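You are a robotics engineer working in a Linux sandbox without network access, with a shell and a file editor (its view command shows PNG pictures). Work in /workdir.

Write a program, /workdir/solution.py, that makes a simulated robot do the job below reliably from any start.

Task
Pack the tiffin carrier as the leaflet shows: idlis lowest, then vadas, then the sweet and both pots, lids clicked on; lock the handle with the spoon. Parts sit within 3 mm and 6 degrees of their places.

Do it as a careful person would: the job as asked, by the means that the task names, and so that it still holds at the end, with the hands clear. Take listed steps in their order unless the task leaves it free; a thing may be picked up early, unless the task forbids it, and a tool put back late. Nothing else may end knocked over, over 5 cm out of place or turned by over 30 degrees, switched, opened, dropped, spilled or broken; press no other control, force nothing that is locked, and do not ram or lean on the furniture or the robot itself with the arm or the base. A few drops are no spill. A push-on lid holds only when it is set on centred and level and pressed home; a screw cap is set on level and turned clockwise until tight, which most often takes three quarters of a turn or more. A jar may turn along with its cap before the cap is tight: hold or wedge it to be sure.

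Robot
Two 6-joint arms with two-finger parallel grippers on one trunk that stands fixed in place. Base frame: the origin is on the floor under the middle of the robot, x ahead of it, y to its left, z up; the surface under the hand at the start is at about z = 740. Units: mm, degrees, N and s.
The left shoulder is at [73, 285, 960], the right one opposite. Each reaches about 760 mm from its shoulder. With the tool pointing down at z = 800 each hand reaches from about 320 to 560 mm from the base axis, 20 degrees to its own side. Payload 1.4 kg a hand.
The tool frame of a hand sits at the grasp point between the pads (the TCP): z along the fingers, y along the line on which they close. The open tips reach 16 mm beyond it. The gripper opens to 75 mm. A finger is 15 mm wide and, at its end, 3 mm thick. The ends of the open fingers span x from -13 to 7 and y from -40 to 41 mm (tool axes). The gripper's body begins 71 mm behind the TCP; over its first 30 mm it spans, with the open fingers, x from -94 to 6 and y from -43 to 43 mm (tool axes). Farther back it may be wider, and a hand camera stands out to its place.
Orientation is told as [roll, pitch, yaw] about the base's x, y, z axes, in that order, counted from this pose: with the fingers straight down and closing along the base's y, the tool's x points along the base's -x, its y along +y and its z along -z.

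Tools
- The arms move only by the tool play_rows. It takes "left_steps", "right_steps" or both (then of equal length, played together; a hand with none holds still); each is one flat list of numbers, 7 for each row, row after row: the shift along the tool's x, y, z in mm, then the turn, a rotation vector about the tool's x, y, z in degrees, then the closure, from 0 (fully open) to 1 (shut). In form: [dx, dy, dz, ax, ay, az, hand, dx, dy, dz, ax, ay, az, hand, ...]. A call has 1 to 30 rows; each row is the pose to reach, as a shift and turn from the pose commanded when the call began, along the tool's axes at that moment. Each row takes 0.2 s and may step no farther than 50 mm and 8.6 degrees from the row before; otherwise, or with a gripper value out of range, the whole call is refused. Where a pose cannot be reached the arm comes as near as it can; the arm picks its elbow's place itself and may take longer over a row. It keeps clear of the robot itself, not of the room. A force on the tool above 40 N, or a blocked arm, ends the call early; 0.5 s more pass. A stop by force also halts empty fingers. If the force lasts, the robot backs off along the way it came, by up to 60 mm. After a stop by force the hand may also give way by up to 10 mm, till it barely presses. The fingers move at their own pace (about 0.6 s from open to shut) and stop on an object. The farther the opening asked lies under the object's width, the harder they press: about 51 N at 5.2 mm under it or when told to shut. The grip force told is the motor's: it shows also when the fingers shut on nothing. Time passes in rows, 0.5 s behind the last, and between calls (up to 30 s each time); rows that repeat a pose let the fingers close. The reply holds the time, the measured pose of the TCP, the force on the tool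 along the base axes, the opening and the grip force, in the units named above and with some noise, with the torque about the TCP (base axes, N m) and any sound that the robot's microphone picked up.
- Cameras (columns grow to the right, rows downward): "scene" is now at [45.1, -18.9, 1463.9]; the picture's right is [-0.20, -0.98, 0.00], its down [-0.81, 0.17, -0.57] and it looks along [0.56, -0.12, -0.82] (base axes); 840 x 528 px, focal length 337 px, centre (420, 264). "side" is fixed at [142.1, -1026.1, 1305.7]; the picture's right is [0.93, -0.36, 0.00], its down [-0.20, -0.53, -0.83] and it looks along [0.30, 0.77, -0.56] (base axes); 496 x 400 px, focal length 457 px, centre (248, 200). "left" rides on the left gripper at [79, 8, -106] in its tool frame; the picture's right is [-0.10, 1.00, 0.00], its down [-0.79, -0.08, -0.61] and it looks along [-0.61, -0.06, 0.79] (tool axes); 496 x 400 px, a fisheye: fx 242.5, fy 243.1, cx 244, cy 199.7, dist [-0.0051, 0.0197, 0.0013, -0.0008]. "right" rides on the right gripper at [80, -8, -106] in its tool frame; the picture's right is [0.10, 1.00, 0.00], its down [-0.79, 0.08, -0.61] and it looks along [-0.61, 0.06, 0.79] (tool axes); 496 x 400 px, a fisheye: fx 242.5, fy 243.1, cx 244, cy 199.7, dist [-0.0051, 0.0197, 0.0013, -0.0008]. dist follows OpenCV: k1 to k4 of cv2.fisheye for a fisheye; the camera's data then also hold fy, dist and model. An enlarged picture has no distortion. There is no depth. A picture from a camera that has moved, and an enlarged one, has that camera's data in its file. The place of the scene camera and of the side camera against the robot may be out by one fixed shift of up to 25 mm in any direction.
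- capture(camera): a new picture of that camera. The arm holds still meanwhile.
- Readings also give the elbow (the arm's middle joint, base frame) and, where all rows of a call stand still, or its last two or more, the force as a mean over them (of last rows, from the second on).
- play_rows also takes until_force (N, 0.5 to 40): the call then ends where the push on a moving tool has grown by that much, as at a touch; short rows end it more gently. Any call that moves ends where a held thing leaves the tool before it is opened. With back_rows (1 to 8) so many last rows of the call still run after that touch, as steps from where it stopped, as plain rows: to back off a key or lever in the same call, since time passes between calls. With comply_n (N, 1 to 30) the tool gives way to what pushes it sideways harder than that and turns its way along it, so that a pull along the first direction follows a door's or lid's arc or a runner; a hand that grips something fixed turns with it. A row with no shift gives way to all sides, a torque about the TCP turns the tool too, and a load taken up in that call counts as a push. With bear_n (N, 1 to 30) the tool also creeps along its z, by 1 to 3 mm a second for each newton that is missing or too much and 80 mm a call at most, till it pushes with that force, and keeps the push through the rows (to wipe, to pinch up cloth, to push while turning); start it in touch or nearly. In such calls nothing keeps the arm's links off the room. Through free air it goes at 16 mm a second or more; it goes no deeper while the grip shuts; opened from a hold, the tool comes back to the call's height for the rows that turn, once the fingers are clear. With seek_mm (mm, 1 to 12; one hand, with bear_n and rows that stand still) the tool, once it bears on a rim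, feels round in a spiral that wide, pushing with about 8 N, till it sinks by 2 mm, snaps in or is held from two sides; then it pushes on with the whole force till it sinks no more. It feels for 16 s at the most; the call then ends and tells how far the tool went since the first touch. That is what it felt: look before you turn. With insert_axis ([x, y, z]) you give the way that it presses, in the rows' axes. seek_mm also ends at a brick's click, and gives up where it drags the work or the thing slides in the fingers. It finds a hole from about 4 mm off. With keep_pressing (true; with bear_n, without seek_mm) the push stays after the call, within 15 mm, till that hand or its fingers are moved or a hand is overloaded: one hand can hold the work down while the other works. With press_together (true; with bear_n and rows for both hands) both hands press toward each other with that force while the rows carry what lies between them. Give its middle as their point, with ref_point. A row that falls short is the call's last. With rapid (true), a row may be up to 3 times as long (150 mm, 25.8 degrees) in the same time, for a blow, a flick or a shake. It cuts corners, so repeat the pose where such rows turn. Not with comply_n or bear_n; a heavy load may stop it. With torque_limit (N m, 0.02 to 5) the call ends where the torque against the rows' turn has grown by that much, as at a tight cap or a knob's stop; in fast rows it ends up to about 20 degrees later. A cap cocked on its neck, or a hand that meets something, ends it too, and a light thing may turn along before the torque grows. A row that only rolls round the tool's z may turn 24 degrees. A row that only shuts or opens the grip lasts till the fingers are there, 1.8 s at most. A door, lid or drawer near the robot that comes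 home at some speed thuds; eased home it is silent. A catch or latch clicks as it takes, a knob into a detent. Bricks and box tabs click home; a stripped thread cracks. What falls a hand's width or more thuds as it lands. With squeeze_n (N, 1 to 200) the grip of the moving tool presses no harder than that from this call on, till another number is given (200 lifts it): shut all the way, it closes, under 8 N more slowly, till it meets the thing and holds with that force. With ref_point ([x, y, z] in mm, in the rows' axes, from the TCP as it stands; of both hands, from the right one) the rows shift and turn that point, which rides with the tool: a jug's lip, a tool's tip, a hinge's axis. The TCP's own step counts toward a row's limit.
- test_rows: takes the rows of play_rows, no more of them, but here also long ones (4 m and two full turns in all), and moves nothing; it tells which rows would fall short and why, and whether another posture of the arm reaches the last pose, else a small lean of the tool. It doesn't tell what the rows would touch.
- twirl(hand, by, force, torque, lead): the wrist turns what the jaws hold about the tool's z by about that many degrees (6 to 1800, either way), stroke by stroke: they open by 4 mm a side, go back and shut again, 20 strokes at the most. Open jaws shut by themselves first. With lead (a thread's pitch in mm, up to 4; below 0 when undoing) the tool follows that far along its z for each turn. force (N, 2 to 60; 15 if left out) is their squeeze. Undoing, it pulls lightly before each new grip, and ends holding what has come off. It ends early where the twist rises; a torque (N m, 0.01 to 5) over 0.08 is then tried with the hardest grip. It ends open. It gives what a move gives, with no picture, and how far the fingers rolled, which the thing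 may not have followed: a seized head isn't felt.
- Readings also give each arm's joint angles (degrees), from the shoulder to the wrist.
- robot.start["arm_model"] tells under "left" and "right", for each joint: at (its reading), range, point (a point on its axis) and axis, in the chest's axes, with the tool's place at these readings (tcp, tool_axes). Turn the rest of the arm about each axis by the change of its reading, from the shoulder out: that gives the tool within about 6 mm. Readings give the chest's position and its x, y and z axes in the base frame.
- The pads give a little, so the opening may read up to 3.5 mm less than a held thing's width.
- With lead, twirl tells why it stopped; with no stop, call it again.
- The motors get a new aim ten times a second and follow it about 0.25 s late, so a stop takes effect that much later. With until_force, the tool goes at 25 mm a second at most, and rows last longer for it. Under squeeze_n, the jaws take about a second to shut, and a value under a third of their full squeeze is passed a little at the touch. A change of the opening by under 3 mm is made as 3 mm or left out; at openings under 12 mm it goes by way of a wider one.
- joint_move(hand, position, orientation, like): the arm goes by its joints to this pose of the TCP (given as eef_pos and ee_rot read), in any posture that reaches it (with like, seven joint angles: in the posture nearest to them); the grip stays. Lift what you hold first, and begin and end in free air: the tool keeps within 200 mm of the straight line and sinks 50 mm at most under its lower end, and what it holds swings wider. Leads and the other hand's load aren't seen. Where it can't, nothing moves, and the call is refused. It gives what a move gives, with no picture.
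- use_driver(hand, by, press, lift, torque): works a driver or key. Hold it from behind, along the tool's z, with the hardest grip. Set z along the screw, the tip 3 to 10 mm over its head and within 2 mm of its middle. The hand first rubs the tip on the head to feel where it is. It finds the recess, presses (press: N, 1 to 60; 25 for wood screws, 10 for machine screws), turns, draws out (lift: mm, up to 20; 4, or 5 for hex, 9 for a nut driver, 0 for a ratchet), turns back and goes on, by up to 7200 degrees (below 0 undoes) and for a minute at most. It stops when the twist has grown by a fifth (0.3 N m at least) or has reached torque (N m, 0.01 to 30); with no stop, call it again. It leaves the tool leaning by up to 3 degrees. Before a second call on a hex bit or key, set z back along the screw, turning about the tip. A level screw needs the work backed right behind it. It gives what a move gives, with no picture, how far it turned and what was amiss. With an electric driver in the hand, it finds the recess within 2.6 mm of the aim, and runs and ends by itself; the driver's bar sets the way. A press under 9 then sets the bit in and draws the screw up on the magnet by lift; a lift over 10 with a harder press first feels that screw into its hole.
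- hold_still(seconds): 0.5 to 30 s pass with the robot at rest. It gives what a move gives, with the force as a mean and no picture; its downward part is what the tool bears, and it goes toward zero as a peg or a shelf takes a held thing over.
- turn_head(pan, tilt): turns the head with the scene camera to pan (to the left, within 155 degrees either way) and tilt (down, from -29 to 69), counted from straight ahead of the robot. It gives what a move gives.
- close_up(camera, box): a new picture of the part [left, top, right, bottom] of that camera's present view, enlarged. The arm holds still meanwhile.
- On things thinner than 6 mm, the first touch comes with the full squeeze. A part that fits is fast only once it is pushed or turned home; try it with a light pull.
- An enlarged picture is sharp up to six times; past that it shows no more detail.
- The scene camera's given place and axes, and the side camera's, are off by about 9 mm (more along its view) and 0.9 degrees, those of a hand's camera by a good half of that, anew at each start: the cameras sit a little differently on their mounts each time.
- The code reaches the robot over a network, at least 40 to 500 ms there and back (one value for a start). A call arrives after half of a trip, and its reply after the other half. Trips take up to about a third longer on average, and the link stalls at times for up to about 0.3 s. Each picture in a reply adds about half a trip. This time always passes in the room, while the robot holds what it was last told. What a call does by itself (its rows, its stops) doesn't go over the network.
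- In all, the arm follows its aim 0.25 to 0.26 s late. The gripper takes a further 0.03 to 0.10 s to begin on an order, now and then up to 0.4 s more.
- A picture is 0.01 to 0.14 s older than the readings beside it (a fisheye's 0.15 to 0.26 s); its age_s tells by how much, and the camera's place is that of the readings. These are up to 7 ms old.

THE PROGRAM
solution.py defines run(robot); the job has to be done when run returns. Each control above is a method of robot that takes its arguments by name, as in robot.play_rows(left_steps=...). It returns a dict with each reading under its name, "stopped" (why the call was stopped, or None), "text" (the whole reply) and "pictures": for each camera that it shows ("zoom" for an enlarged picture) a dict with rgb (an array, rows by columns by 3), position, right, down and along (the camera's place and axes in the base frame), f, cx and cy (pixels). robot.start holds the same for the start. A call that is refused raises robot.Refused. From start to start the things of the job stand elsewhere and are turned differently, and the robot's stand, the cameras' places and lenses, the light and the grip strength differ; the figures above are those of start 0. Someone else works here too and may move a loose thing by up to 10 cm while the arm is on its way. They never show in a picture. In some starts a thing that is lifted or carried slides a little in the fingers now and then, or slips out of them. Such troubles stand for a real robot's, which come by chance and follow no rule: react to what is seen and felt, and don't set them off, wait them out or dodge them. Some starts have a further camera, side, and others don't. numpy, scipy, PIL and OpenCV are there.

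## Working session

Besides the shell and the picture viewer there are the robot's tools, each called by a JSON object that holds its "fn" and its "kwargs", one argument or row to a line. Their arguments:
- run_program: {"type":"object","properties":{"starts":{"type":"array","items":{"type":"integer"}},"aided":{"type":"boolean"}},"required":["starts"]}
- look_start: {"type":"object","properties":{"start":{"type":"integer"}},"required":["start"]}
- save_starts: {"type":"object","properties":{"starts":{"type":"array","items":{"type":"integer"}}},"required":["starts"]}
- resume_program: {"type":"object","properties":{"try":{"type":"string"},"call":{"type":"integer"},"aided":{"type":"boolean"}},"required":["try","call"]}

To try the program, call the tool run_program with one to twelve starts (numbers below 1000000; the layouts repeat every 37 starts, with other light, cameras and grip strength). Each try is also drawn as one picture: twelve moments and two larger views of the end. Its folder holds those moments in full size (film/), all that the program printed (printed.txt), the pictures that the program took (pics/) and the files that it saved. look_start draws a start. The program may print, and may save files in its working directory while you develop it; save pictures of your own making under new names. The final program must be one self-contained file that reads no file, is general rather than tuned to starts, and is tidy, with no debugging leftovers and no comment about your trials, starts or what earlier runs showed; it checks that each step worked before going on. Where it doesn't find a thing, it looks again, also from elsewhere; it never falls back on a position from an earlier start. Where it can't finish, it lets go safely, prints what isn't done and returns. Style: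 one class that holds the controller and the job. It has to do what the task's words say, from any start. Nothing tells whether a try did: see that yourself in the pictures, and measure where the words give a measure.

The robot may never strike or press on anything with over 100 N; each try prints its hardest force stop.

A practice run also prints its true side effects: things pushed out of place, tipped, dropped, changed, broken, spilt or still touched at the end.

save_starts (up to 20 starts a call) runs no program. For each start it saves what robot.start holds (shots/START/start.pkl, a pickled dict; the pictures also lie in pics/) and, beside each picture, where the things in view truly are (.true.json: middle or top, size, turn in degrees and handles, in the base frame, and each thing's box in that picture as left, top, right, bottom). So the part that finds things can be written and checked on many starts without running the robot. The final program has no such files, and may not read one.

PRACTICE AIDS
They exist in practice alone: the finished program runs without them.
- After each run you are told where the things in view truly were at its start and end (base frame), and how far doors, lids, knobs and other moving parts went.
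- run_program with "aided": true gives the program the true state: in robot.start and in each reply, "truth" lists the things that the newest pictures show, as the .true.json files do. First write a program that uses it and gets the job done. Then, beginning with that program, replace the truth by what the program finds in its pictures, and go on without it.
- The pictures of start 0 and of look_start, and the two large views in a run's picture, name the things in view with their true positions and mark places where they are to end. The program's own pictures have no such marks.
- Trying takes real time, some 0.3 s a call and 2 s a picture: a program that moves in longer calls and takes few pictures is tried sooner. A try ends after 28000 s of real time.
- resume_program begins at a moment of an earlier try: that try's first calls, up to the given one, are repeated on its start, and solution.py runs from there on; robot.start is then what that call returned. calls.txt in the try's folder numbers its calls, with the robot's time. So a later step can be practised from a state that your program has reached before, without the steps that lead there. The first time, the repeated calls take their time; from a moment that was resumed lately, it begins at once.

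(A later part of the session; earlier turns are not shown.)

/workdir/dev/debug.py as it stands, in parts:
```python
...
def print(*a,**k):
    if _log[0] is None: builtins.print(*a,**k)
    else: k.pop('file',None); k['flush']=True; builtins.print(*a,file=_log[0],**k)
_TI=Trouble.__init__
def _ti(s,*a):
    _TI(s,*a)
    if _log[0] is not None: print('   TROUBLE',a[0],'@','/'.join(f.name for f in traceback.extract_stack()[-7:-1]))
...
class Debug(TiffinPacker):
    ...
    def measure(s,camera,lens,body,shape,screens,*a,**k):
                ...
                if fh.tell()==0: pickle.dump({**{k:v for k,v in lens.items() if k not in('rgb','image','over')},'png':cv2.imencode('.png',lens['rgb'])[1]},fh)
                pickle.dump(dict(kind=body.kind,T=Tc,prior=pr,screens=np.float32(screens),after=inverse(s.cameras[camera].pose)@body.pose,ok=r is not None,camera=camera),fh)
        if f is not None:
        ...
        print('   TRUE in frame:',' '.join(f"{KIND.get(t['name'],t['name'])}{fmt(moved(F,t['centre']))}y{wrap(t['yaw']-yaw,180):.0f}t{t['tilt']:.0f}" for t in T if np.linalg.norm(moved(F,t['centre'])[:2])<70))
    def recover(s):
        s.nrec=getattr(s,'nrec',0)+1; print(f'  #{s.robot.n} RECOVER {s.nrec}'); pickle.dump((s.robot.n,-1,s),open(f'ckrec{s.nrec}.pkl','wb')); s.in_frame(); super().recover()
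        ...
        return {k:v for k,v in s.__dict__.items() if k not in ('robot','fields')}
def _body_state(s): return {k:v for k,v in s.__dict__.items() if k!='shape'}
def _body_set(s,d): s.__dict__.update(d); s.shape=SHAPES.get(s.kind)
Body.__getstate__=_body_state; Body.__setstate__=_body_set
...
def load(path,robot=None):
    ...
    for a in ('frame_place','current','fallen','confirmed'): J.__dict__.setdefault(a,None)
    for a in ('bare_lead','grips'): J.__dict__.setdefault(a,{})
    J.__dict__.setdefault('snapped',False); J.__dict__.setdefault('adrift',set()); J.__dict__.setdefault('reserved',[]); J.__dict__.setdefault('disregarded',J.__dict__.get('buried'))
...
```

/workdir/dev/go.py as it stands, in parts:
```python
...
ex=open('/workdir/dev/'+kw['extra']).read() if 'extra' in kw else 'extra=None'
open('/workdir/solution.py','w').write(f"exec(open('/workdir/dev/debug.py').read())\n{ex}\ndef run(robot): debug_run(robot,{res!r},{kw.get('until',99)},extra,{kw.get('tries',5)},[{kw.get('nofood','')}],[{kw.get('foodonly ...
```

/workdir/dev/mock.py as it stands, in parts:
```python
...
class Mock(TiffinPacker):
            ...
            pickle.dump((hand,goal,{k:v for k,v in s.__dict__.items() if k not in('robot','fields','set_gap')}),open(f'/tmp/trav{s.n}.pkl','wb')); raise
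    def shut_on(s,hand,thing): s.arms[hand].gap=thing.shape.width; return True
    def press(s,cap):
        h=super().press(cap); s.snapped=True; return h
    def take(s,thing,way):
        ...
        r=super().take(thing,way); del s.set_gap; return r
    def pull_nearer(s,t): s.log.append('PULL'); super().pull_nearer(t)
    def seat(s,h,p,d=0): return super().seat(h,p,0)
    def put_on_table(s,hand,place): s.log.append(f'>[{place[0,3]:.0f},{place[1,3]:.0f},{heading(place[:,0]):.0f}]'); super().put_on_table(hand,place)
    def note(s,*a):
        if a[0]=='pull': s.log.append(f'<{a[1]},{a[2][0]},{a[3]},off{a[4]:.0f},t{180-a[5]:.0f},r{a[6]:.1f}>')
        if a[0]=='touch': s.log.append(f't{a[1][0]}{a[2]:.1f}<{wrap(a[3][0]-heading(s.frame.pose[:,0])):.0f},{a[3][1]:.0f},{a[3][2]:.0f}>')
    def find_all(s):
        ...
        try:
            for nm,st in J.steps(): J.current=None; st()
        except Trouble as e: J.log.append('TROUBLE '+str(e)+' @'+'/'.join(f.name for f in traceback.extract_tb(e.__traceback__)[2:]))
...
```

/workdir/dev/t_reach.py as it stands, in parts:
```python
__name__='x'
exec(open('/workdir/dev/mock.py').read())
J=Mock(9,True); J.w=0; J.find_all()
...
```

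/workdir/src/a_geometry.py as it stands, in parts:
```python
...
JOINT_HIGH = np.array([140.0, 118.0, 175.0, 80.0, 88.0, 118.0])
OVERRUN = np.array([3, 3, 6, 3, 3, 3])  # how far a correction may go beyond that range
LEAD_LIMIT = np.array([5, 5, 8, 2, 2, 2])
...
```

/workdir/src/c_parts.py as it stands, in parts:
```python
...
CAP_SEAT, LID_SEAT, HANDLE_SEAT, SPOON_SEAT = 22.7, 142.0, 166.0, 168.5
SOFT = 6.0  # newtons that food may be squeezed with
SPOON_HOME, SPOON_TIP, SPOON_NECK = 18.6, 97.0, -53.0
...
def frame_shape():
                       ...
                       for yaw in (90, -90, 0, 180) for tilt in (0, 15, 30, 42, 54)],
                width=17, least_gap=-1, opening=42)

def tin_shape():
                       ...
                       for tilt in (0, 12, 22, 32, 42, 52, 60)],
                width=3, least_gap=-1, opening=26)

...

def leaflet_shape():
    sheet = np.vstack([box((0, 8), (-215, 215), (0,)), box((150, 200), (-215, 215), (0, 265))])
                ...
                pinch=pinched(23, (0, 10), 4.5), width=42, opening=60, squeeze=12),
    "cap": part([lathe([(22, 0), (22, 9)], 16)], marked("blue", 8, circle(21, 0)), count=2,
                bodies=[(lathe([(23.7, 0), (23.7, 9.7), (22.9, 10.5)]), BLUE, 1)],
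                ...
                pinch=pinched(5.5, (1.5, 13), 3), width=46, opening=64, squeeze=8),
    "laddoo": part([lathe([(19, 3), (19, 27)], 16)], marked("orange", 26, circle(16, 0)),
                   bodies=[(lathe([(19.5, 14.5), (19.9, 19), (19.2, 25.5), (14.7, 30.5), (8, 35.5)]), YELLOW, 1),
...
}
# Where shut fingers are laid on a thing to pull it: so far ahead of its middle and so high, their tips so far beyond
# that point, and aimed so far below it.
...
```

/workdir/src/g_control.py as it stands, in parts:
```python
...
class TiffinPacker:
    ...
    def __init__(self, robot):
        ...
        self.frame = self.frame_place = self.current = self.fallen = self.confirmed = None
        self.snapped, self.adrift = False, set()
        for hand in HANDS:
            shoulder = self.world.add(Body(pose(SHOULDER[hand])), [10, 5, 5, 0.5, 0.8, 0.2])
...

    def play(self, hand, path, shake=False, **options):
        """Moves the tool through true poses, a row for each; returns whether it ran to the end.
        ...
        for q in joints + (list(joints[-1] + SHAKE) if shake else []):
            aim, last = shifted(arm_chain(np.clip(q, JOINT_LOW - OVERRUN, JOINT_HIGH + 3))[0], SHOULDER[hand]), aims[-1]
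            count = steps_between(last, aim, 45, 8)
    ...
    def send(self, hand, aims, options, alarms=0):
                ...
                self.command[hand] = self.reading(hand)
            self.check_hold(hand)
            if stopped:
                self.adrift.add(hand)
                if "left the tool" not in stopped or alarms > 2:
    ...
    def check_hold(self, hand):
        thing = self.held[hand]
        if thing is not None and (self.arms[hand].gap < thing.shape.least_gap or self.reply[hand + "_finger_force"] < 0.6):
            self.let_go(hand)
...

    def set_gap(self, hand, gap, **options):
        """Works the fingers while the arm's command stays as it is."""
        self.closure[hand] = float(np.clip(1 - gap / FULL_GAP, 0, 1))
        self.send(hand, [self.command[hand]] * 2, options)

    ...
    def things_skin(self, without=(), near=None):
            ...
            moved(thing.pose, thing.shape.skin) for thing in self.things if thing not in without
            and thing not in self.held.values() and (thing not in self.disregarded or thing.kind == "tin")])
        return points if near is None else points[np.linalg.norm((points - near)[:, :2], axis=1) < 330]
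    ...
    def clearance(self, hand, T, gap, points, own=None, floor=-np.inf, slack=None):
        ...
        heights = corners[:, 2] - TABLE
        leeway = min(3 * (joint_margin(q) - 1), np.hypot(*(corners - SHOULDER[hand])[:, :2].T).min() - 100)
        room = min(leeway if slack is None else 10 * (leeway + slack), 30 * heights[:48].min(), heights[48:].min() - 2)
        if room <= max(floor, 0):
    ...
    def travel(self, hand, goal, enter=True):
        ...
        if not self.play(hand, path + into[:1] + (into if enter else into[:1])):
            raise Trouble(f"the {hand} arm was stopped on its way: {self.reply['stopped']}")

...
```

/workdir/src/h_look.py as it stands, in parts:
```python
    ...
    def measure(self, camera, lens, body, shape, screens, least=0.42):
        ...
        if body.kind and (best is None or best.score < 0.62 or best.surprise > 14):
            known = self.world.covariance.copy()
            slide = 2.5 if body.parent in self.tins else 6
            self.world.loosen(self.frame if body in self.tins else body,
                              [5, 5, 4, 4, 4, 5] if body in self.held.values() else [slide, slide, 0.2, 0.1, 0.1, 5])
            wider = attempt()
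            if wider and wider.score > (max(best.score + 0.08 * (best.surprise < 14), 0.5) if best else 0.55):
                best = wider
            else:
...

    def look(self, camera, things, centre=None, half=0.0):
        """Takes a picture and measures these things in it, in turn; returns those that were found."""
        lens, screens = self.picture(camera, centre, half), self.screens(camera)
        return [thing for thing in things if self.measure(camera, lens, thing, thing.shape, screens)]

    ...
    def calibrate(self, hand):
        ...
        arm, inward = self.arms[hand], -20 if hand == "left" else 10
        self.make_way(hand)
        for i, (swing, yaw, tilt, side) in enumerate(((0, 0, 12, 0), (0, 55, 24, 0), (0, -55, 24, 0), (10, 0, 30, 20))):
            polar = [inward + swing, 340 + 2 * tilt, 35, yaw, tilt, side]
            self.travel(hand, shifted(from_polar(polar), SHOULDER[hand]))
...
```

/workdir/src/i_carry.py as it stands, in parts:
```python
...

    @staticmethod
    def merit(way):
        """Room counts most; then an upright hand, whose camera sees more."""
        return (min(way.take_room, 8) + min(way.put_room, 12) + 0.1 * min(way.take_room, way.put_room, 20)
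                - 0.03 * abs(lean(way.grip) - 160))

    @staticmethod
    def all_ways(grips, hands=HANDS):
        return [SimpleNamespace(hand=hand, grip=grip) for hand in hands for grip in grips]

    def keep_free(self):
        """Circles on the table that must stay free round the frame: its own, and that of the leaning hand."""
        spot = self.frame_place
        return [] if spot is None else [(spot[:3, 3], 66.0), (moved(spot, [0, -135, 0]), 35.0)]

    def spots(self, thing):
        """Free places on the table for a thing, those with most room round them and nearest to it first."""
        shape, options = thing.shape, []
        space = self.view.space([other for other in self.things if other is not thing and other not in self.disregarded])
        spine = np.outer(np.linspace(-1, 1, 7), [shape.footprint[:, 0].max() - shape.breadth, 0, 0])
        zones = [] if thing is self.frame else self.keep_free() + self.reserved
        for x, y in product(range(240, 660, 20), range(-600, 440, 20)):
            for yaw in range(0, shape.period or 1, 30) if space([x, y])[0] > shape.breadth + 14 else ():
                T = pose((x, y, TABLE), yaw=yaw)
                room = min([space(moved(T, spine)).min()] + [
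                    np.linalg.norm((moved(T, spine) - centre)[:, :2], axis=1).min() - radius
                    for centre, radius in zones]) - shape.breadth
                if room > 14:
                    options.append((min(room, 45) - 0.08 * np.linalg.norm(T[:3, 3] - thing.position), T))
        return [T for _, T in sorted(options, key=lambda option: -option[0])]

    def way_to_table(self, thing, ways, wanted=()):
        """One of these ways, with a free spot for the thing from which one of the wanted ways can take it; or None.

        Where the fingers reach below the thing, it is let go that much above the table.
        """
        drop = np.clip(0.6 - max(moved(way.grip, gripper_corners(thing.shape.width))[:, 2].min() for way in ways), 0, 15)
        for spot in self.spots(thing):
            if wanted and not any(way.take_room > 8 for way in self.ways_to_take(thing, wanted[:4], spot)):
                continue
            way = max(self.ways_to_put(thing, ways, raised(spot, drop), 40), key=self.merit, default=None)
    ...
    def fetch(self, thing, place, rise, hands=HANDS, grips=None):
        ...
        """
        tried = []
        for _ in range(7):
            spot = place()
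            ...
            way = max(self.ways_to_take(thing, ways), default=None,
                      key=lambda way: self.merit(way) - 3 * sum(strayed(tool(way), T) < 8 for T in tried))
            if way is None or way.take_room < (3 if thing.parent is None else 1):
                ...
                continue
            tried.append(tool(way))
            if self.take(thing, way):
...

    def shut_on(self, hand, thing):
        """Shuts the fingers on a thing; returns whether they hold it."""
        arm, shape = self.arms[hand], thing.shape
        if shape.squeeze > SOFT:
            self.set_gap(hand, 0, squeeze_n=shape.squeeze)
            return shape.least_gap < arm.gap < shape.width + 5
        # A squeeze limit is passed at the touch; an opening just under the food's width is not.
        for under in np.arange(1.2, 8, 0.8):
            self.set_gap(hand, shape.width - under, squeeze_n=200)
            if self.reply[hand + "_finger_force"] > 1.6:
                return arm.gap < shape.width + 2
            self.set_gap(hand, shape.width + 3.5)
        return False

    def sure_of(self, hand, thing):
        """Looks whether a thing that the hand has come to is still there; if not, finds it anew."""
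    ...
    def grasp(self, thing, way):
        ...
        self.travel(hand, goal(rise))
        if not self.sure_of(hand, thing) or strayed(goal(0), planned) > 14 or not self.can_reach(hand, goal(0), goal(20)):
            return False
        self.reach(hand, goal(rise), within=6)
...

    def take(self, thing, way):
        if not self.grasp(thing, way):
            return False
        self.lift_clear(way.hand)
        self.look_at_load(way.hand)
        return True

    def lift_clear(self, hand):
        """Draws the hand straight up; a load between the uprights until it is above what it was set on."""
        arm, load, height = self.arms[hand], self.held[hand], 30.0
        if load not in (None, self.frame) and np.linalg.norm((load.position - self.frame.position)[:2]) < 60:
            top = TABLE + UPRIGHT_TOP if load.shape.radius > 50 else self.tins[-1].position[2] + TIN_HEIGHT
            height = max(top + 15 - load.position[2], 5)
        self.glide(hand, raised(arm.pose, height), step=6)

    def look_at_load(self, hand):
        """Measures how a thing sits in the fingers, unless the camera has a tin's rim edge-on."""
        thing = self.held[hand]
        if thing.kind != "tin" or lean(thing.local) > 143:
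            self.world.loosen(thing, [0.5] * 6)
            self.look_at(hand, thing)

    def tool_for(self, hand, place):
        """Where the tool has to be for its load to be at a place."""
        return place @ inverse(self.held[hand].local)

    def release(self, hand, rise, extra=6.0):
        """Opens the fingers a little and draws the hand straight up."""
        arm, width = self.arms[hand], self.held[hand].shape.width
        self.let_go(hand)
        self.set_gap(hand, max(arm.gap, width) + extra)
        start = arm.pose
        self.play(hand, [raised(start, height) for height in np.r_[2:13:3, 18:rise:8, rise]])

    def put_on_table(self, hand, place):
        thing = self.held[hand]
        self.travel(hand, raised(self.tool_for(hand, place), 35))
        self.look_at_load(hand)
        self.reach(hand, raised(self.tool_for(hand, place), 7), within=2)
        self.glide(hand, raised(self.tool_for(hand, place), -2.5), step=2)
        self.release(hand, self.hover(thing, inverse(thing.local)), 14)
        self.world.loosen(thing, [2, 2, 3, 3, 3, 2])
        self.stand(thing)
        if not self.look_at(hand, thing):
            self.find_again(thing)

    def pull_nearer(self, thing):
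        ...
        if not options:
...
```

```bash
cd /workdir; cat > /tmp/e1.py <<'EOF'
exec(open('/workdir/dev/edit.py').read())
# ---- geometry / parts
sub('a','OVERRUN = np.array([3, 3, 6, 3, 3, 3])  # how far a correction may go beyond that range','OVERRUN = 3.0  # how far a correction may go beyond that range')
sub('g','JOINT_HIGH + 3))','JOINT_HIGH + OVERRUN))')
sub('c','SOFT = 6.0  # newtons that food may be squeezed with','SOFT = 1.5  # the squeeze that is asked for with food; the fingers pass it by a few newtons\nCAKES = ("idli", "vada")')
sub('c','width=17, least_gap=-1','width=17, least_gap=1.1')
sub('c','width=3, least_gap=-1','width=3, least_gap=1.1')
sub('c','''def leaflet_shape():''','''def cap_shape(base):
    """A pot's lid: alone, or at this height on the pot that it is clicked to."""
    return part([lathe([(22, 0), (22, base + 9)], 16)], marked("blue", base + 8, circle(21, 0)), count=2,
                bodies=[(lathe([(23.7, base), (23.7, base + 9.7), (22.9, base + 10.5)]), BLUE, 1)],
                skin=np.vstack([lathe([(23.3, base + 1), (23.3, base + 10)], 32), circle(12, base + 10, 12)]
                               + [circle(21, z, 32) for z in np.arange(2, base, 10)]),
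                pinch=pinched(base + 5.5, (1.5, 13), 3), width=46, opening=64, squeeze=8)


def leaflet_shape():''')
sub('c','''    "cap": part([lathe([(22, 0)''','''    "cap": cap_shape(0),
''',end='''    "laddoo": part(''')
sub('c','''# Where shut fingers are laid''','''CLOSED_POT = cap_shape(CAP_SEAT)
# Where shut fingers are laid''')
# ---- control
sub('g','''        self.snapped, self.adrift = False, set()
''','''        self.snapped, self.adrift, self.tried, self.homes, self.allowances = False, set(), [], {}, {}
''')
sub('g','''            self.check_hold(hand)
            if stopped:
''','''            if stopped and self.held[hand]:
                self.take_in(self.robot.hold_still(seconds=1))
            self.check_hold(hand)
            if stopped:
''')
sub('g','''        if thing is not None and (self.arms[hand].gap < thing.shape.least_gap or self.reply[hand + "_finger_force"] < 0.6):''',
'''        if thing is not None and self.arms[hand].gap < thing.shape.least_gap:''')
sub('g','''    def set_gap(self, hand, gap, **options):''','''    def set_gap(self, hand, gap, squeeze_n=200):''')
sub('g','''        self.send(hand, [self.command[hand]] * 2, options)''','''        self.send(hand, [self.command[hand]] * 2, {"squeeze_n": squeeze_n})''')
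sub('g','''and thing not in self.held.values() and (thing not in self.disregarded or thing.kind == "tin")])''','''and thing not in self.held.values() and thing not in self.disregarded])''')
sub('g','''        leeway = min(3 * (joint_margin(q) - 1), np.hypot(*(corners - SHOULDER[hand])[:, :2].T).min() - 100)
''','''        leeway = min(3 * (joint_margin(q) - 1), np.hypot(*(corners - SHOULDER[hand])[:, :2].T).min() - 100,
                     (np.c_[corners[:, 0], np.abs(corners[:, 1]), corners[:, 2]] - STAND).max(1).min())
''')
sub('g','''raise Trouble(f"the {hand} arm was stopped on its way: {self.reply['stopped']}")''','''raise Trouble(f"the {hand} arm was stopped on its way")''')
sub('a','OVERRUN = 3.0','STAND = np.array([146.0, 375, 1010])  # how far the robot\'s own stand reaches ahead, sideways and up\nOVERRUN = 3.0')
# ---- looking
sub('h','''            known = self.world.covariance.copy()
''','''            known, held = self.world.covariance.copy(), body in self.held.values()
''')
sub('h','''                              [5, 5, 4, 4, 4, 5] if body in self.held.values() else [slide, slide, 0.2, 0.1, 0.1, 5])
            wider = attempt()
            if wider and wider.score > (max(best.score + 0.08 * (best.surprise < 14), 0.5) if best else 0.55):
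''','''                              [3, 3, 6, 4, 4, 5] if held else [slide, slide, 0.2, 0.1, 0.1, 5])
            wider = attempt()
            if (wider and wider.line.share > 0.6 * held
                    and wider.score > (max(best.score + 0.08 * (best.surprise < 14), 0.5) if best else 0.55)):
''')
sub('h','''    def look(self, camera, things, centre=None, half=0.0):''','''    def look(self, camera, things, centre=None, half=0.0, least=0.42):''')
sub('h','''if self.measure(camera, lens, thing, thing.shape, screens)]''','''if self.measure(camera, lens, thing, thing.shape, screens, least)]''')
# ---- carrying
sub('i','''            if wanted and not any(way.take_room > 8 for way in self.ways_to_take(thing, wanted[:4], spot)):
''','''            if wanted and not any(way.take_room > 8 and self.well_within_reach(way.hand, spot @ way.symmetry @ way.grip)
                                  for way in self.ways_to_take(thing, wanted[:4], spot)):
''')
sub('g','''    def play(self, hand, path''','''    def well_within_reach(self, hand, T):
        return self.can_reach(hand, shifted(T, 15 * unit((T[:3, 3] - SHOULDER[hand]) * [1, 1, 0])))

    def play(self, hand, path''')
sub('i','''        tried = []
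        for _ in range(7):''','''        for _ in range(7):''')
sub('i','''for T in tried))''','''for T in self.tried))''')
sub('i','''            tried.append(tool(way))''','''            self.tried.append(tool(way))''')
sub('i','''    def shut_on(self, hand, thing):''','''    def shut_on(self, hand, thing):
        """Shuts the fingers on a thing, on food anew till the grip is light but sure; returns whether they hold it."""
        arm, shape = self.arms[hand], thing.shape
        self.set_gap(hand, 0, squeeze_n=shape.squeeze)
        for again in (1, 2, 3) if shape.squeeze == SOFT else ():
            if 1.6 < self.reply[hand + "_finger_force"] < 7.2 or arm.gap < shape.least_gap:
                break
            self.set_gap(hand, self.opening(thing) + 1.1 * again)
            self.set_gap(hand, 0, squeeze_n=SOFT)
        return shape.least_gap < arm.gap < shape.width + 5

''',end='    def sure_of')
sub('i','''        if not self.sure_of(hand, thing) or strayed(goal(0), planned) > 14 or not self.can_reach(hand, goal(0), goal(20)):
''','''        if (not self.sure_of(hand, thing) or strayed(goal(0), planned) > 14
                or not self.can_reach(hand, goal(0), goal(20), goal(rise))):
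''')
sub('i','''    def take(self, thing, way):''','''    def take(self, thing, way):
        """Grips a thing and lifts it; one that slides down in the fingers over the table is set back at once."""
        hand, arm, from_table = way.hand, self.arms[way.hand], thing.parent is None
        if not self.grasp(thing, way):
            return False
        height, as_gripped = thing.position[2], thing.local
        self.lift_clear(hand)
        self.look_at_load(hand)
        if not from_table or (arm.pose @ as_gripped)[2, 3] - thing.position[2] < 7.5:
            return True
        self.glide(hand, raised(arm.pose, height - thing.position[2] - 2), step=4)
        self.leave_on_table(hand)
        return False

    def lift_clear(self, hand):
        """Draws the hand straight up; a load between the uprights until it is above what it was set on.

        The spoon is drawn out of the uprights first.
        """
        arm, load, height = self.arms[hand], self.held[hand], 30.0
        if load and load.kind == "spoon":
            along_frame, beside, above = moved(inverse(self.frame.pose), load.position)
            if np.hypot(beside, above - SPOON_SEAT) < 25 and along_frame < UPRIGHT_X + 20 + SPOON_TIP:
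                way = (UPRIGHT_X + 20 + SPOON_TIP - along_frame) * self.frame.pose[:3, 0]
                self.glide(hand, shifted(arm.pose, way), step=4)
            height = 15.0
        elif load not in (None, self.frame) and np.linalg.norm((load.position - self.frame.position)[:2]) < 60:
            top = TABLE + UPRIGHT_TOP if load.shape.radius > 50 else self.tins[-1].position[2] + TIN_HEIGHT
            height = max(top + 15 - load.position[2], 5)
        self.glide(hand, raised(arm.pose, height), step=6)

''',end='    def look_at_load')
sub('i','''    def put_on_table(self, hand, place):''','''    def put_on_table(self, hand, place):
        self.travel(hand, raised(self.tool_for(hand, place), 35))
        self.look_at_load(hand)
        self.reach(hand, raised(self.tool_for(hand, place), 7), within=2)
        self.glide(hand, raised(self.tool_for(hand, place), -2.5), step=2)
        self.leave_on_table(hand)

    def leave_on_table(self, hand):
        thing = self.held[hand]
        self.release(hand, self.hover(thing, inverse(thing.local)), 14)
        self.world.loosen(thing, [2, 2, 3, 3, 3, 2])
        self.stand(thing)
        if not self.look_at(hand, thing):
            self.find_again(thing)

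''',end='    def pull_nearer')
# ---- job
sub('j','''        for x, y, yaw in product(range(350, 511, 10)''','''        for x, y, yaw in product(range(330, 521, 10), range(-190, 111, 10), (-12, 0, 12, 24, 34)):
            spot = self.frame_place = pose((x, y, TABLE), yaw=heading([x, y] - SHOULDER["left"][:2]) - 90 + yaw)
            margin = min(joint_margin(self.joints(hand, spot @ T)) for hand, T in duties)
            if margin < 0 or edge(spot[:3, 3])[0] < 80:
                continue
            gaps = self.in_way(spaces)
            in_way = [thing for thing, gap in gaps.items() if gap < 12]
            tight = min([gaps[thing] for thing in in_way if not thing.shape.grips] + [12])
            spoon_room = self.clearance("right", spot @ duties[-1][1], 14, np.zeros((0, 3)))
            if tight > 1 and spoon_room > 8 and not any(thing.kind == "leaflet" for thing in in_way):
                room = min(gap for gap in gaps.values() if gap >= 12)
                options.append((0.7 * min(margin, 24) + 2 * min(margin, 5) + 0.2 * min(room, 40) + 0.5 * min(spoon_room, 20)
                                + 0.7 * tight - sum(30 if thing.kind in CAKES else 5 for thing in in_way) - 0.1 * abs(yaw), spot))
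''',end='        if not options:')
sub('j','''    def seat(self, hand, place, depth=5.0):''','''    def seat(self, hand, place, depth=5.0, trims=0):
        """Sets the load down from just above its place, and trims so many times what it then lies beside that."""
        goal = self.tool_for(hand, place)
        command = raised(goal, -depth)
        for _ in range(1 + trims):
            self.glide(hand, command, step=1.5)
            short = (goal[:3, 3] - self.arms[hand].position) * [1, 1, 0]
            self.note("seat", self.arms[hand].position - goal[:3, 3])
            if np.linalg.norm(short) < 0.6:
                break
            command = shifted(command, np.clip(short, -2, 2))

''',end='    def nudged')
sub('j','''    def confirm_seat(self, thing, seen, height):''','''    def confirm_seat(self, hand, thing, seen, height):
        """Checks that a part was seen lying level in the middle of the frame at this height."""
        off = to_vector(pose(-height * UP) @ thing.local)
        self.note(thing.kind, "off", off)
        if thing not in seen:
            self.fallen = hand, thing
        if thing not in seen or np.abs(off[:3]).max() > 2.8 or lean(thing.local) > 2.5:
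            raise Trouble(f"the {thing.kind} is not seated")
        self.rest_on(thing, self.frame, height)

''',end='    def stack_tin')
sub('j','self.confirm_seat(tin, ','self.confirm_seat(hand, tin, ')
sub('j','self.confirm_seat(lid, ','self.confirm_seat(hand, lid, ')
sub('j','''        self.confirm_seat(handle, self.look("left", [frame, handle], centre, 100) + self.look(hand, [frame, handle]), HANDLE_SEAT)
''','''        seen = self.look("left", [frame, handle], centre, 100) + self.look(hand, [frame, handle])
        self.confirm_seat(hand, handle, seen, HANDLE_SEAT)
''')
sub('j','''    def inspect(self, hand, top, others):''','''    def inspect(self, hand, top, others, wanted=None):
        """Looks down on the topmost part and on other things, from a second place too if the wanted one is not found.

        Returns those that were found.
        """
        centre = moved(top.pose, 0.5 * top.shape.height * UP)
        azimuth, seen = heading(centre - SHOULDER[hand]), []
        for swings, tilts, least in (((0,), (6, 16, 26), 0.42), ((-50, 50), (14, 24), 0.34)):
            ways = [aimed(azimuth + swing, tilt)[:, 2] for swing, tilt in product(swings, tilts)]
            self.travel(hand, self.viewpoint(hand, centre, ways, (180, 220, 260)))
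            seen += self.look(hand, [top] + others, centre, 85, least)
            if (wanted or top) in seen:
                break
        return seen

''',end='    # ------------------------------------------------------------ the job: what goes')
sub('j','''    def set_in(self, thing, support, spot, hands=HANDS):''','''    @staticmethod
    def hands_for(piece):
        return ["left"] if piece.kind in CAKES else HANDS

    def way_to_shift(self, piece, move):
        """The grip with most room in which a piece can be moved by a little within its tin, or None."""
        points, best, best_value = self.things_skin([piece], piece.position), None, -self.FREE
        for way, S in product(self.all_ways(piece.shape.grips, self.hands_for(piece)), turns_of(piece.shape)):
            T, cost = piece.pose @ S @ way.grip, 0.03 * abs(lean(way.grip) - 160)
            poses = [raised(shifted(T, share * move), rise) for rise in (0, 20, 45) for share in (0, 1)]
            room = min(self.room_along(way.hand, poses, self.opening(piece), points, floor=max(best_value + cost, 1)), 8)
            if room > max(best_value + cost, 1):
                best, best_value = SimpleNamespace(**vars(way), symmetry=S), room - cost
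        self.note("shift", piece.kind, move, best_value)
        return best

    def set_in(self, thing, support, spot):
        """Sets a thing down in the topmost tin, at a spot of that tin or of a pot in it; returns the hand.

        One that lies in the tin near its spot is only just lifted.
        """
        tin = self.tins[-1]
        over, move = tin.position[2] + TIN_HEIGHT - moved(support.pose, spot)[2], moved(support.pose, spot) - thing.position
        way = self.way_to_shift(thing, move) if thing.parent is support and np.linalg.norm(move) < 8 else None
        only_shift = way is not None and self.grasp(thing, way)
        if only_shift:
            hand, turned = way.hand, pose(yaw=heading((inverse(tin.pose) @ thing.pose)[:, 0]))
        else:
            hand, turned = self.fetch(thing, lambda: support.pose @ pose(spot), over + 15, self.hands_for(thing))
        place = lambda: support.pose @ pose(spot) @ turned
        watch = self.watcher([hand], [tin, thing] + self.contents(), tin.local[:3, 3] + 45 * UP, 85)
        if only_shift:
            self.glide(hand, raised(self.arms[hand].pose, 8), step=2)
            self.world.loosen(thing, [0.5] * 6)
            watch()
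        else:
            # A thing whose place is close to the wall passes the rim a little farther in.
            outward = moved(inverse(self.frame.pose), place()[:3, 3]) * [1, 1, 0]
            inward = -unit(outward) * np.clip(np.linalg.norm(outward) + thing.shape.width / 2 - 50, 0, 3.2)
            self.approach(hand, lambda: raised(self.tool_for(hand, place()), over + 10), watch)
            self.insert(hand, place, [(inward + (over + 10) * UP, 1.3), (inward + 18 * UP, 1.3)], watch)
        self.reach(hand, raised(self.tool_for(hand, place()), 7), 0.7, step=3)
        self.seat(hand, place(), 3.5, trims=2)
        self.release(hand, over + 8, 4.5)
        self.world.attach(thing, tin)
        self.world.loosen(thing, [1.5, 1.5, 2, 3, 3, 1])
        if support is tin:
            self.rest_on(thing, tin, TIN_FLOOR)
        self.nudged()
        return hand

''',end='    def check_tin')
sub('j','''        if thing not in self.inspect(hand, self.tins[-1], others):''','''        if thing not in self.inspect(hand, self.tins[-1], others, thing):''')
sub('j','''            cost = 0.25 * abs(off)
''','''            cost, path = 0.25 * abs(off), cake.position + np.outer(np.linspace(0, length, 8), way)
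            apart = cdist(path[:, :2], np.reshape([piece.position[:2] for piece in self.contents() if piece is not cake], (-1, 2)))
            if (apart < np.minimum(cake.shape.width + 0.8, apart[0] - 0.2)).any():
                continue
''')
sub('j','''        self.set_gap(hand, FORK_GAP, squeeze_n=200)
''','''        self.make_way(hand)
        self.set_gap(hand, FORK_GAP)
''')
sub('j','''    def touch_top(self, piece, stroke, hands):''','''    def touch_top(self, piece, stroke):''')
sub('j','''in product(hands, range(0, 360, 15)''','''in product(self.hands_for(piece), range(0, 360, 15)''')
sub('j','''    def drag(self, piece, spot, hands=HANDS):''','''    def drag(self, piece, spot):''')
sub('j','''self.touch_top(piece, aim(), hands)''','''self.touch_top(piece, aim())''')
sub('j','''    def drag_home(self, piece, spot, hands=HANDS):''','''    def put_right(self, piece):
        """One try at bringing a piece to its spot; what it then is off by is allowed for the next time.

        Beside the front spots the fingers have no room round a cake, so it is pushed there. It cannot be
        pushed back from the wall, so a long push stops short of the spot.
        """
        spot, allowance = self.homes[piece], self.allowances[piece]
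        distance = np.linalg.norm(self.off(piece, spot))
        if piece.kind not in CAKES or spot[1] > 0:
            self.check_tin(self.set_in(piece, self.tins[-1], spot - allowance), piece)
            error, gain = self.off(piece, spot), 0.5
        elif distance > 16:
            error, gain = self.push(piece, spot + [-1.6 * np.sign(spot[0]), 7, 0], allowance), 0.3
        else:
            error, gain = self.push(piece, spot, allowance), 0.65
        if error is not None:
            self.allowances[piece] = np.clip(allowance + gain * error, -2.3, 2.3)
        elif distance > 2.4:
            self.drag(piece, spot)

    def tidy_tin(self, newest, within):
        """Moves the pieces in the topmost tin till all lie at their spots, the newest one within so much if it can."""
        for attempt in range(11):
            excess = {piece: np.linalg.norm(self.off(piece, self.homes[piece]))
                      - min((within if piece is newest else 2.3) + 0.15 * attempt, 2.9)
                      for piece in self.contents() if piece in self.homes}
            self.note("off", *[self.off(piece, self.homes[piece])[:2] for piece in excess], self.allowances[newest][:2])
            worst = max(excess, key=excess.get)
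            if excess[worst] < 0:
                return
            self.put_right(worst)
        raise Trouble(f"the {worst.kind} is not at its place")

    def put_in(self, kind, spot, first=None):
        """Brings a piece to its spot of the topmost tin; a cake for the front is first set down where there is room."""
        piece, tin = self.choose(kind), self.tins[-1]
        self.homes[piece], self.allowances[piece] = spot, spot * [0.025, 0.025, 0] * (first is None)
        first = spot - self.allowances[piece] if first is None else np.array(first)
        self.check_tin("left" if piece.parent is tin else self.set_in(piece, tin, first), piece)
        self.tidy_tin(piece, 1.5 if kind in CAKES and spot[1] < 0 else 1.8)

''',end='    def press(self, cap)')
sub('j','''self.touch_top(cap, np.zeros(3), HANDS)''','''self.touch_top(cap, np.zeros(3))''')
sub('j','''        for _ in range(18):
''','''        for deeper in [8] * 4 + [5] * 22:
''')
sub('j','''[:2], -3, 3), -4.5])''','''[:2], -3, 3), -deeper])''')
sub('j','''    def cap_pot(self, spot):
''','''    def cap_pot(self, spot):
        """Sets a lid on the pot at this spot and presses it home; from then on the two are one piece."""
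''')
sub('j','''                self.rest_on(cap, tin, TIN_FLOOR + CAP_SEAT)
''','''                self.world.rename(cap, pose(-CAP_SEAT * UP))
                self.rest_on(cap, tin, TIN_FLOOR)
                self.world.put(pot, pose(), np.full(6, 0.1), cap)
                self.disregarded.add(pot)
                cap.shape, self.homes[cap], self.allowances[cap] = CLOSED_POT, spot, spot * [0.025, 0.025, 0]
            self.check_tin(hand, cap)
        if pot.parent is not cap:
            raise Trouble("a pot's lid does not click on")
        self.tidy_tin(cap, 2.1)

''',end='    # ------------------------------------------------------------ the job: closing')
sub('j','''    def thread_spoon(self):''','''    def lead_spoon(self, hand, spoon):
        """Leads the spoon's tip from stop to stop, each just before or just behind something that it has to pass."""
        for tip, rise in ((UPRIGHT_X + 16, 3), (UPRIGHT_X + 5, 1.2), (UPRIGHT_X - 8, 1.2), (34, 1), (-34, 1),
                          (-UPRIGHT_X + 7, 1), (-UPRIGHT_X - 7, 1)):
            middle = [(tip + UPRIGHT_X) / 2 + 15, 0, SPOON_SEAT - 10]
            watch = self.watcher(["left", "scene"], [self.frame, spoon], middle, 125)
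            if not self.lower(hand, partial(self.spoon_at, tip), [(rise * UP, 0.6)], watch):
                return False
            self.note("spoon", to_vector(inverse(self.spoon_at(tip)) @ spoon.pose))
        return True

    def thread_spoon(self):
        """Takes the spoon by its neck and threads it through both uprights, as far as the fingers let it."""
        spoon, hand = self.choose("spoon"), "right"
        neck = [grip(np.array([SPOON_NECK + 8, 0, 3]), (4.5, 13.5), 0, tilt) for tilt in (34, 38)]
        self.fetch(spoon, lambda: self.spoon_at(UPRIGHT_X + 20), 20, (hand,), neck)
        self.travel(hand, self.tool_for(hand, self.spoon_at(UPRIGHT_X + 22, 8)))
        self.watch_from_side([self.tool_for(hand, self.spoon_at(tip)) for tip in (-70, 0, 80)])
        for _ in range(3):
            if self.lead_spoon(hand, spoon):
                self.leave_on_frame(hand, pose(), 30, 10)
                return
            self.lift_clear(hand)
            self.nudged()
            self.world.loosen(spoon, [2] * 6)
            self.look_at_load(hand)
        raise Trouble("the spoon does not go through the uprights")

''',end='    def push_spoon_home')
sub('j','''        for level, kind in enumerate(("idli", "vada")):''','''        for level, kind in enumerate(CAKES):
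            steps += [(f"the tin for the {kind}s", partial(self.stack_tin, level)),
                      (f"the first {kind}", partial(self.put_in, kind, FRONT_LEFT, (-13, 12, TIN_FLOOR))),
                      (f"the second {kind}", partial(self.put_in, kind, FRONT_RIGHT, (14.5, 15.5, TIN_FLOOR))),
                      (f"the third {kind}", partial(self.put_in, kind, BACK))]
''',end='        return steps + [')
sub('j','''    def find_fallen(self):''','''    def find_in_carrier(self, hand, thing):
        """Looks for a thing on or in the topmost part of the carrier, at each height at which it could lie."""
        top, small = (self.tins or [self.frame])[-1], thing.shape.radius < 50
        heights = {"tin": [TIN_PITCH if self.tins else BASE_FLOOR], "lid": [TIN_PITCH], "spoon": [],
                   "handle": [HANDLE_SEAT - top.local[2, 3]], "cap": [TIN_FLOOR + CAP_SEAT + 2, TIN_FLOOR, TIN_FLOOR + 12]
                   }.get(thing.kind, [TIN_FLOOR, TIN_FLOOR + 20])
        last = inverse(top.pose) @ thing.pose
        for doubt, height in product((1, 5), heights):
            guess = pose(np.r_[last[:2, 3] * small, height], yaw=heading(last[:, 0]))
            self.world.put(thing, guess, [11, 11, doubt, doubt, doubt, 5], top)
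            if thing in self.inspect(hand, top, [thing]) and thing.local[2, 3] > min(heights) - 3 and not (small and (
                    np.linalg.norm(thing.local[:2, 3]) + thing.shape.width / 2 > 59
                    or any(np.linalg.norm(piece.position - thing.position) < 18 for piece in self.contents()
                           if piece is not thing and piece.kind == thing.kind))):
                self.world.attach(thing, top if small else self.frame)
                return True
        return False

    def find_fallen(self):
        """Looks for a thing that got away: in the carrier if it was over that, else on the table."""
        hand, thing = self.fallen
        near = thing is not self.frame and np.linalg.norm((thing.position - self.frame.position)[:2]) < 70
        if not (near and self.find_in_carrier(hand, thing)):
            self.world.attach(thing, None)
            self.find_again(thing)
        self.fallen = None

''',end='    def recover')
sub('j','''        self.current = None
        for tries''','''        self.current, self.tried = None, []
        for tries''')
sub('j','''            except (Trouble, self.robot.Refused) as trouble:
                print(f"{name}: {trouble}")''','''            except Exception as trouble:
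                print(f"{name}: {trouble}")''')
sub('j','''                except (Trouble, self.robot.Refused) as trouble:''','''                except Exception as trouble:''')
EOF
python /tmp/e1.py && python - <<'EOF'
import re
p='/workdir/dev/debug.py'; s=open(p).read()
s=s.replace("""    else: k.pop('file',None); k['flush']=True; builtins.print(*a,file=_log[0],**k)
""","""    else:
        k.pop('file',None); k['flush']=True; builtins.print(*a,file=_log[0],**k)
        if sys.exc_info()[0] not in (None,Trouble,RuntimeError): builtins.print('UNEXPECTED',traceback.format_exc(),file=_log[0],flush=True)
""")
s=s.replace("def _body_state(s): return {k:v for k,v in s.__dict__.items() if k!='shape'}","def _body_state(s): return {**{k:v for k,v in s.__dict__.items() if k!='shape'},'closed':s.shape is CLOSED_POT}")
s=s.replace("s.shape=SHAPES.get(s.kind)","s.shape=CLOSED_POT if d.get('closed') else SHAPES.get(s.kind)")
s=s.replace("for a in ('bare_lead','grips'):","J.__dict__.setdefault('tried',[])\n    for a in ('bare_lead','grips','homes','allowances'):")
s=s.replace("pickle.dump(dict(kind=body.kind,T=Tc","pickle.dump(dict(kind=body.kind,closed=body.shape is CLOSED_POT,T=Tc")
open(p,'w').write(s)
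p='/workdir/dev/mock.py'; s=open(p).read()
s=s.replace("def seat(s,h,p,d=0):","def seat(s,h,p,d=0,trims=0):").replace("J.current=None; st()","J.current=None; J.tried=[]; st()")
open(p,'w').write(s)
EOF
python -c "exec(open('/workdir/dev/debug.py').read()); print('ok')"; grep -n "in_way\|def space" src/e_survey.py
```

```text
ok
44:    def space(self, things, edge=True):
```

```bash
cd /workdir; python - <<'EOF'
exec(open('/workdir/dev/edit.py').read())
sub('g','''            if stopped and self.held[hand]:
''','''            if stopped and "left the tool" in stopped:
''')
sub('i','''            height = 15.0
''','')
p='/workdir/dev/mock.py'; s=open(p).read()
s=s.replace("h=super().press(cap); s.snapped=True; return h","h=super().press(cap); s.snapped=True; cap.local[:2,3]+=[-1.5*np.sign(-cap.local[0,3])*-1-1,2.8]; return h")
s=s.replace("        if a[0]=='touch':","        if a[0]=='shift': s.log.append(f'shift{a[3]:.1f}')\n        if a[0]=='touch':")
s=s.replace("def shut_on(s,hand,thing): s.arms[hand].gap=thing.shape.width; return True","def shut_on(s,hand,thing): s.arms[hand].gap=thing.shape.width; return True")
open(p,'w').write(s)
EOF
cat > /tmp/fp2.py <<'EOF'
exec(open('/workdir/dev/debug.py').read())
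for d in ('028_start4','028_start2','028_start6','028_start1'):
    k,J=load(f'runs/{d}/ck2.pkl'); t=time.time(); J.choose_frame_place(); g=J.in_way(J.spaces())
    print(d,fmt(J.frame_place[:2,3],0),f'{heading(J.frame_place[:,0]):.0f}',{J.name(t):round(v) for t,v in g.items() if v<12},f'{time.time()-t:.1f}s')
EOF
(timeout 500 python dev/mock.py 7 > /tmp/mock7.txt 2>&1 &); python /tmp/fp2.py; timeout 400 python dev/mock.py 10; cat /tmp/mock7.txt
```

```text
028_start4 [350 -170] -124 {'tray0': 11, 'laddoo0': -32} 4.7s
028_start2 [380 -140] -120 {'tray0': 11, 'laddoo0': -42} 3.4s
028_start6 [450 -80] -122 {'pot0': -37} 3.2s
028_start1 [460 -50] -131 {'cap0': -43} 2.5s
10 107s rows 4118 frame:r30/0(39,39) >[460,-60,-132] tin:l22/0(33,37) >[540,80,60] tin:r32/0(39,13) idli:l26/8(15,6) idli:l30/-8(15,5) idli:l44/0(17,7) tin:r22/0(39,14) vada:l30/8(12,6) vada:l34/-8(13,6) vada:l44/0(6,7) tin:l32/0(39,19) laddoo:l44/0(17,8) pot:r42/0(30,9) pot:r8/0(6,6) cap:r38/0(13,5) tl10.0<51,20,3> shift7.3 cap:r14/0(22,5) tr10.0<147,8,0> shift3.6 lid:r32/0(23,16) handle:r20/0(39,26) spoon:r0/0(8,39) >[440,-600,-120] spoon:r34/0(19,27)
7 91s rows 3930 LIMIT-2 frame:r15/0(39,39) >[410,-120,-128] tin:r32/0(39,13) idli:l26/8(16,6) idli:l30/-8(17,5) idli:l44/0(14,7) tin:r22/0(39,14) vada:l30/8(15,6) vada:l34/-8(18,6) vada:l44/0(13,7) tin:l32/0(39,19) laddoo:l44/0(18,8) PULL <pot,r,20,off0,t40,r0.6> pot:r44/0(7,8) pot:r26/0(33,15) >[540,-160,30] pot:r10/0(23,6) cap:r30/0(8,5) tr10.0<68,8,0> shift6.9 cap:r10/0(39,5) tr10.0<158,8,0> shift4.9 lid:r26/0(39,16) handle:r20/0(37,28) spoon:r0/0(8,9) >[400,-520,-90] spoon:r34/0(19,20)
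```

```bash
cd /workdir; grep -h -E "^(STEP|END)" runs/028_start1/log.txt | cut -c1-100; head -5 runs/calls.txt; ls runs/028_start1/pics | wc -l; nproc; ps aux --sort=-%cpu | head -5 | cut -c1-150
```

```text
STEP 0 finding the parts call 0 t 0 real 0 cpu 2
STEP 1 checking the hands call 25 t 16 real 113 cpu 23
STEP 2 the frame call 59 t 111 real 250 cpu 31
STEP 3 the tin for the idlis call 95 t 194 real 439 cpu 43
STEP 4 the first idli call 187 t 410 real 895 cpu 75
STEP 5 the second idli call 258 t 608 real 1290 cpu 110
STEP 6 the third idli call 354 t 857 real 1745 cpu 154
STEP 7 the tin for the vadas call 380 t 928 real 1918 cpu 167
STEP 8 the first vada call 415 t 1013 real 2133 cpu 174
STEP 9 the second vada call 499 t 1221 real 2641 cpu 209
STEP 10 the third vada call 577 t 1412 real 3144 cpu 242
STEP 11 the top tin call 605 t 1476 real 3296 cpu 250
STEP 12 the sweet call 655 t 1606 real 3600 cpu 270
STEP 13 the first pot call 685 t 1688 real 3804 cpu 281
STEP 14 the second pot call 744 t 1824 real 4198 cpu 295
STEP 15 the first pot's lid call 800 t 1947 real 4556 cpu 307
STEP 16 the second pot's lid call 853 t 2052 real 4825 cpu 317
STEP 17 the carrier's lid call 952 t 2242 real 5333 cpu 341
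STEP 18 the handle call 1005 t 2358 real 5579 cpu 355
STEP 19 threading the spoon call 1046 t 2439 real 5835 cpu 361
STEP 20 pushing the spoon home call 1122 t 2594 real 6153 cpu 370
STEP 21 clearing the hands call 1138 t 2623 real 6243 cpu 372
END call 1142 t 2641 real 6276
598
2
USER       PID %CPU %MEM    VSZ   RSS TTY      STAT START   TIME COMMAND
root         1  1.0  0.3  69224 14712 ?        S<Ll Dec26   7:20 /process_api --firecracker-init --addr 0.0.0.0:2024 --max-ws-buffer-size 32768 --bloc
root     10461  0.3  0.0      0     0 ?        I    06:45   0:00 [kdamond.0]
root      9056  0.0  0.0      0     0 ?        I    05:35   0:03 [kworker/0:2-events]head: cannot open 'runs/calls.txt' for reading: No such file or directory
```

```bash
cd /workdir; for d in runs/01[4-9]_* runs/02[0-8]_*; do [ -f $d/log.txt ] && echo "$(basename $d) $(grep -E '^(STEP|END)' $d/log.txt | sed -E 's/.*call ([0-9]+) t ([0-9]+) real ([0-9]+).*/\1 \2 \3/' | awk 'NR==1{c=$1;t=$2} {C=$1;T=$2;R=$3} END{if(T>t) printf "calls %d sim %d real %d ratio %.2f",C-c,T-t,R,R/(T-t)}')"; done
```

```text
014_start0 calls 105 sim 204 real 257 ratio 1.26
015_start0 calls 98 sim 322 real 137 ratio 0.43
016_start0 
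017_start0 calls 226 sim 376 real 507 ratio 1.35
017_start10 calls 227 sim 372 real 541 ratio 1.45
017_start13 calls 389 sim 659 real 866 ratio 1.31
017_start5 calls 119 sim 219 real 301 ratio 1.37
021_start0 
022_start0 calls 26 sim 16 real 91 ratio 5.69
022_start10 calls 79 sim 153 real 223 ratio 1.46
022_start11 calls 22 sim 13 real 70 ratio 5.38
022_start13 calls 26 sim 16 real 85 ratio 5.31
022_start16 calls 49 sim 39 real 140 ratio 3.59
022_start7 calls 25 sim 16 real 79 ratio 4.94
023_start0 calls 505 sim 1108 real 1500 ratio 1.35
023_start10 calls 694 sim 1425 real 2035 ratio 1.43
023_start11 calls 398 sim 814 real 1049 ratio 1.29
023_start7 calls 466 sim 1051 real 1377 ratio 1.31
024_start0 
024_start10 
024_start11 
024_start7 
025_start0 
025_start10 
025_start11 
025_start7 
026_start0 calls 405 sim 995 real 1237 ratio 1.24
026_start10 calls 377 sim 874 real 1126 ratio 1.29
026_start11 calls 360 sim 718 real 959 ratio 1.34
026_start7 calls 340 sim 750 real 1003 ratio 1.34
027_start1 calls 0 sim 3 real 0 ratio 0.00
027_start12 calls 0 sim 4 real 0 ratio 0.00
027_start18 calls 0 sim 4 real 0 ratio 0.00
027_start9 calls 0 sim 4 real 0 ratio 0.00
028_start1 calls 1142 sim 2641 real 6276 ratio 2.38
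028_start2 calls 96 sim 188 real 404 ratio 2.15
028_start4 calls 57 sim 103 real 239 ratio 2.32
028_start6 calls 383 sim 845 real 1894 ratio 2.24
```

```bash
cd /workdir; python dev/go.py tries=4; cat solution.py
```

```text
exec(open('/workdir/dev/debug.py').read())
extra=None
def run(robot): debug_run(robot,None,99,extra,4,[],[],[])
```

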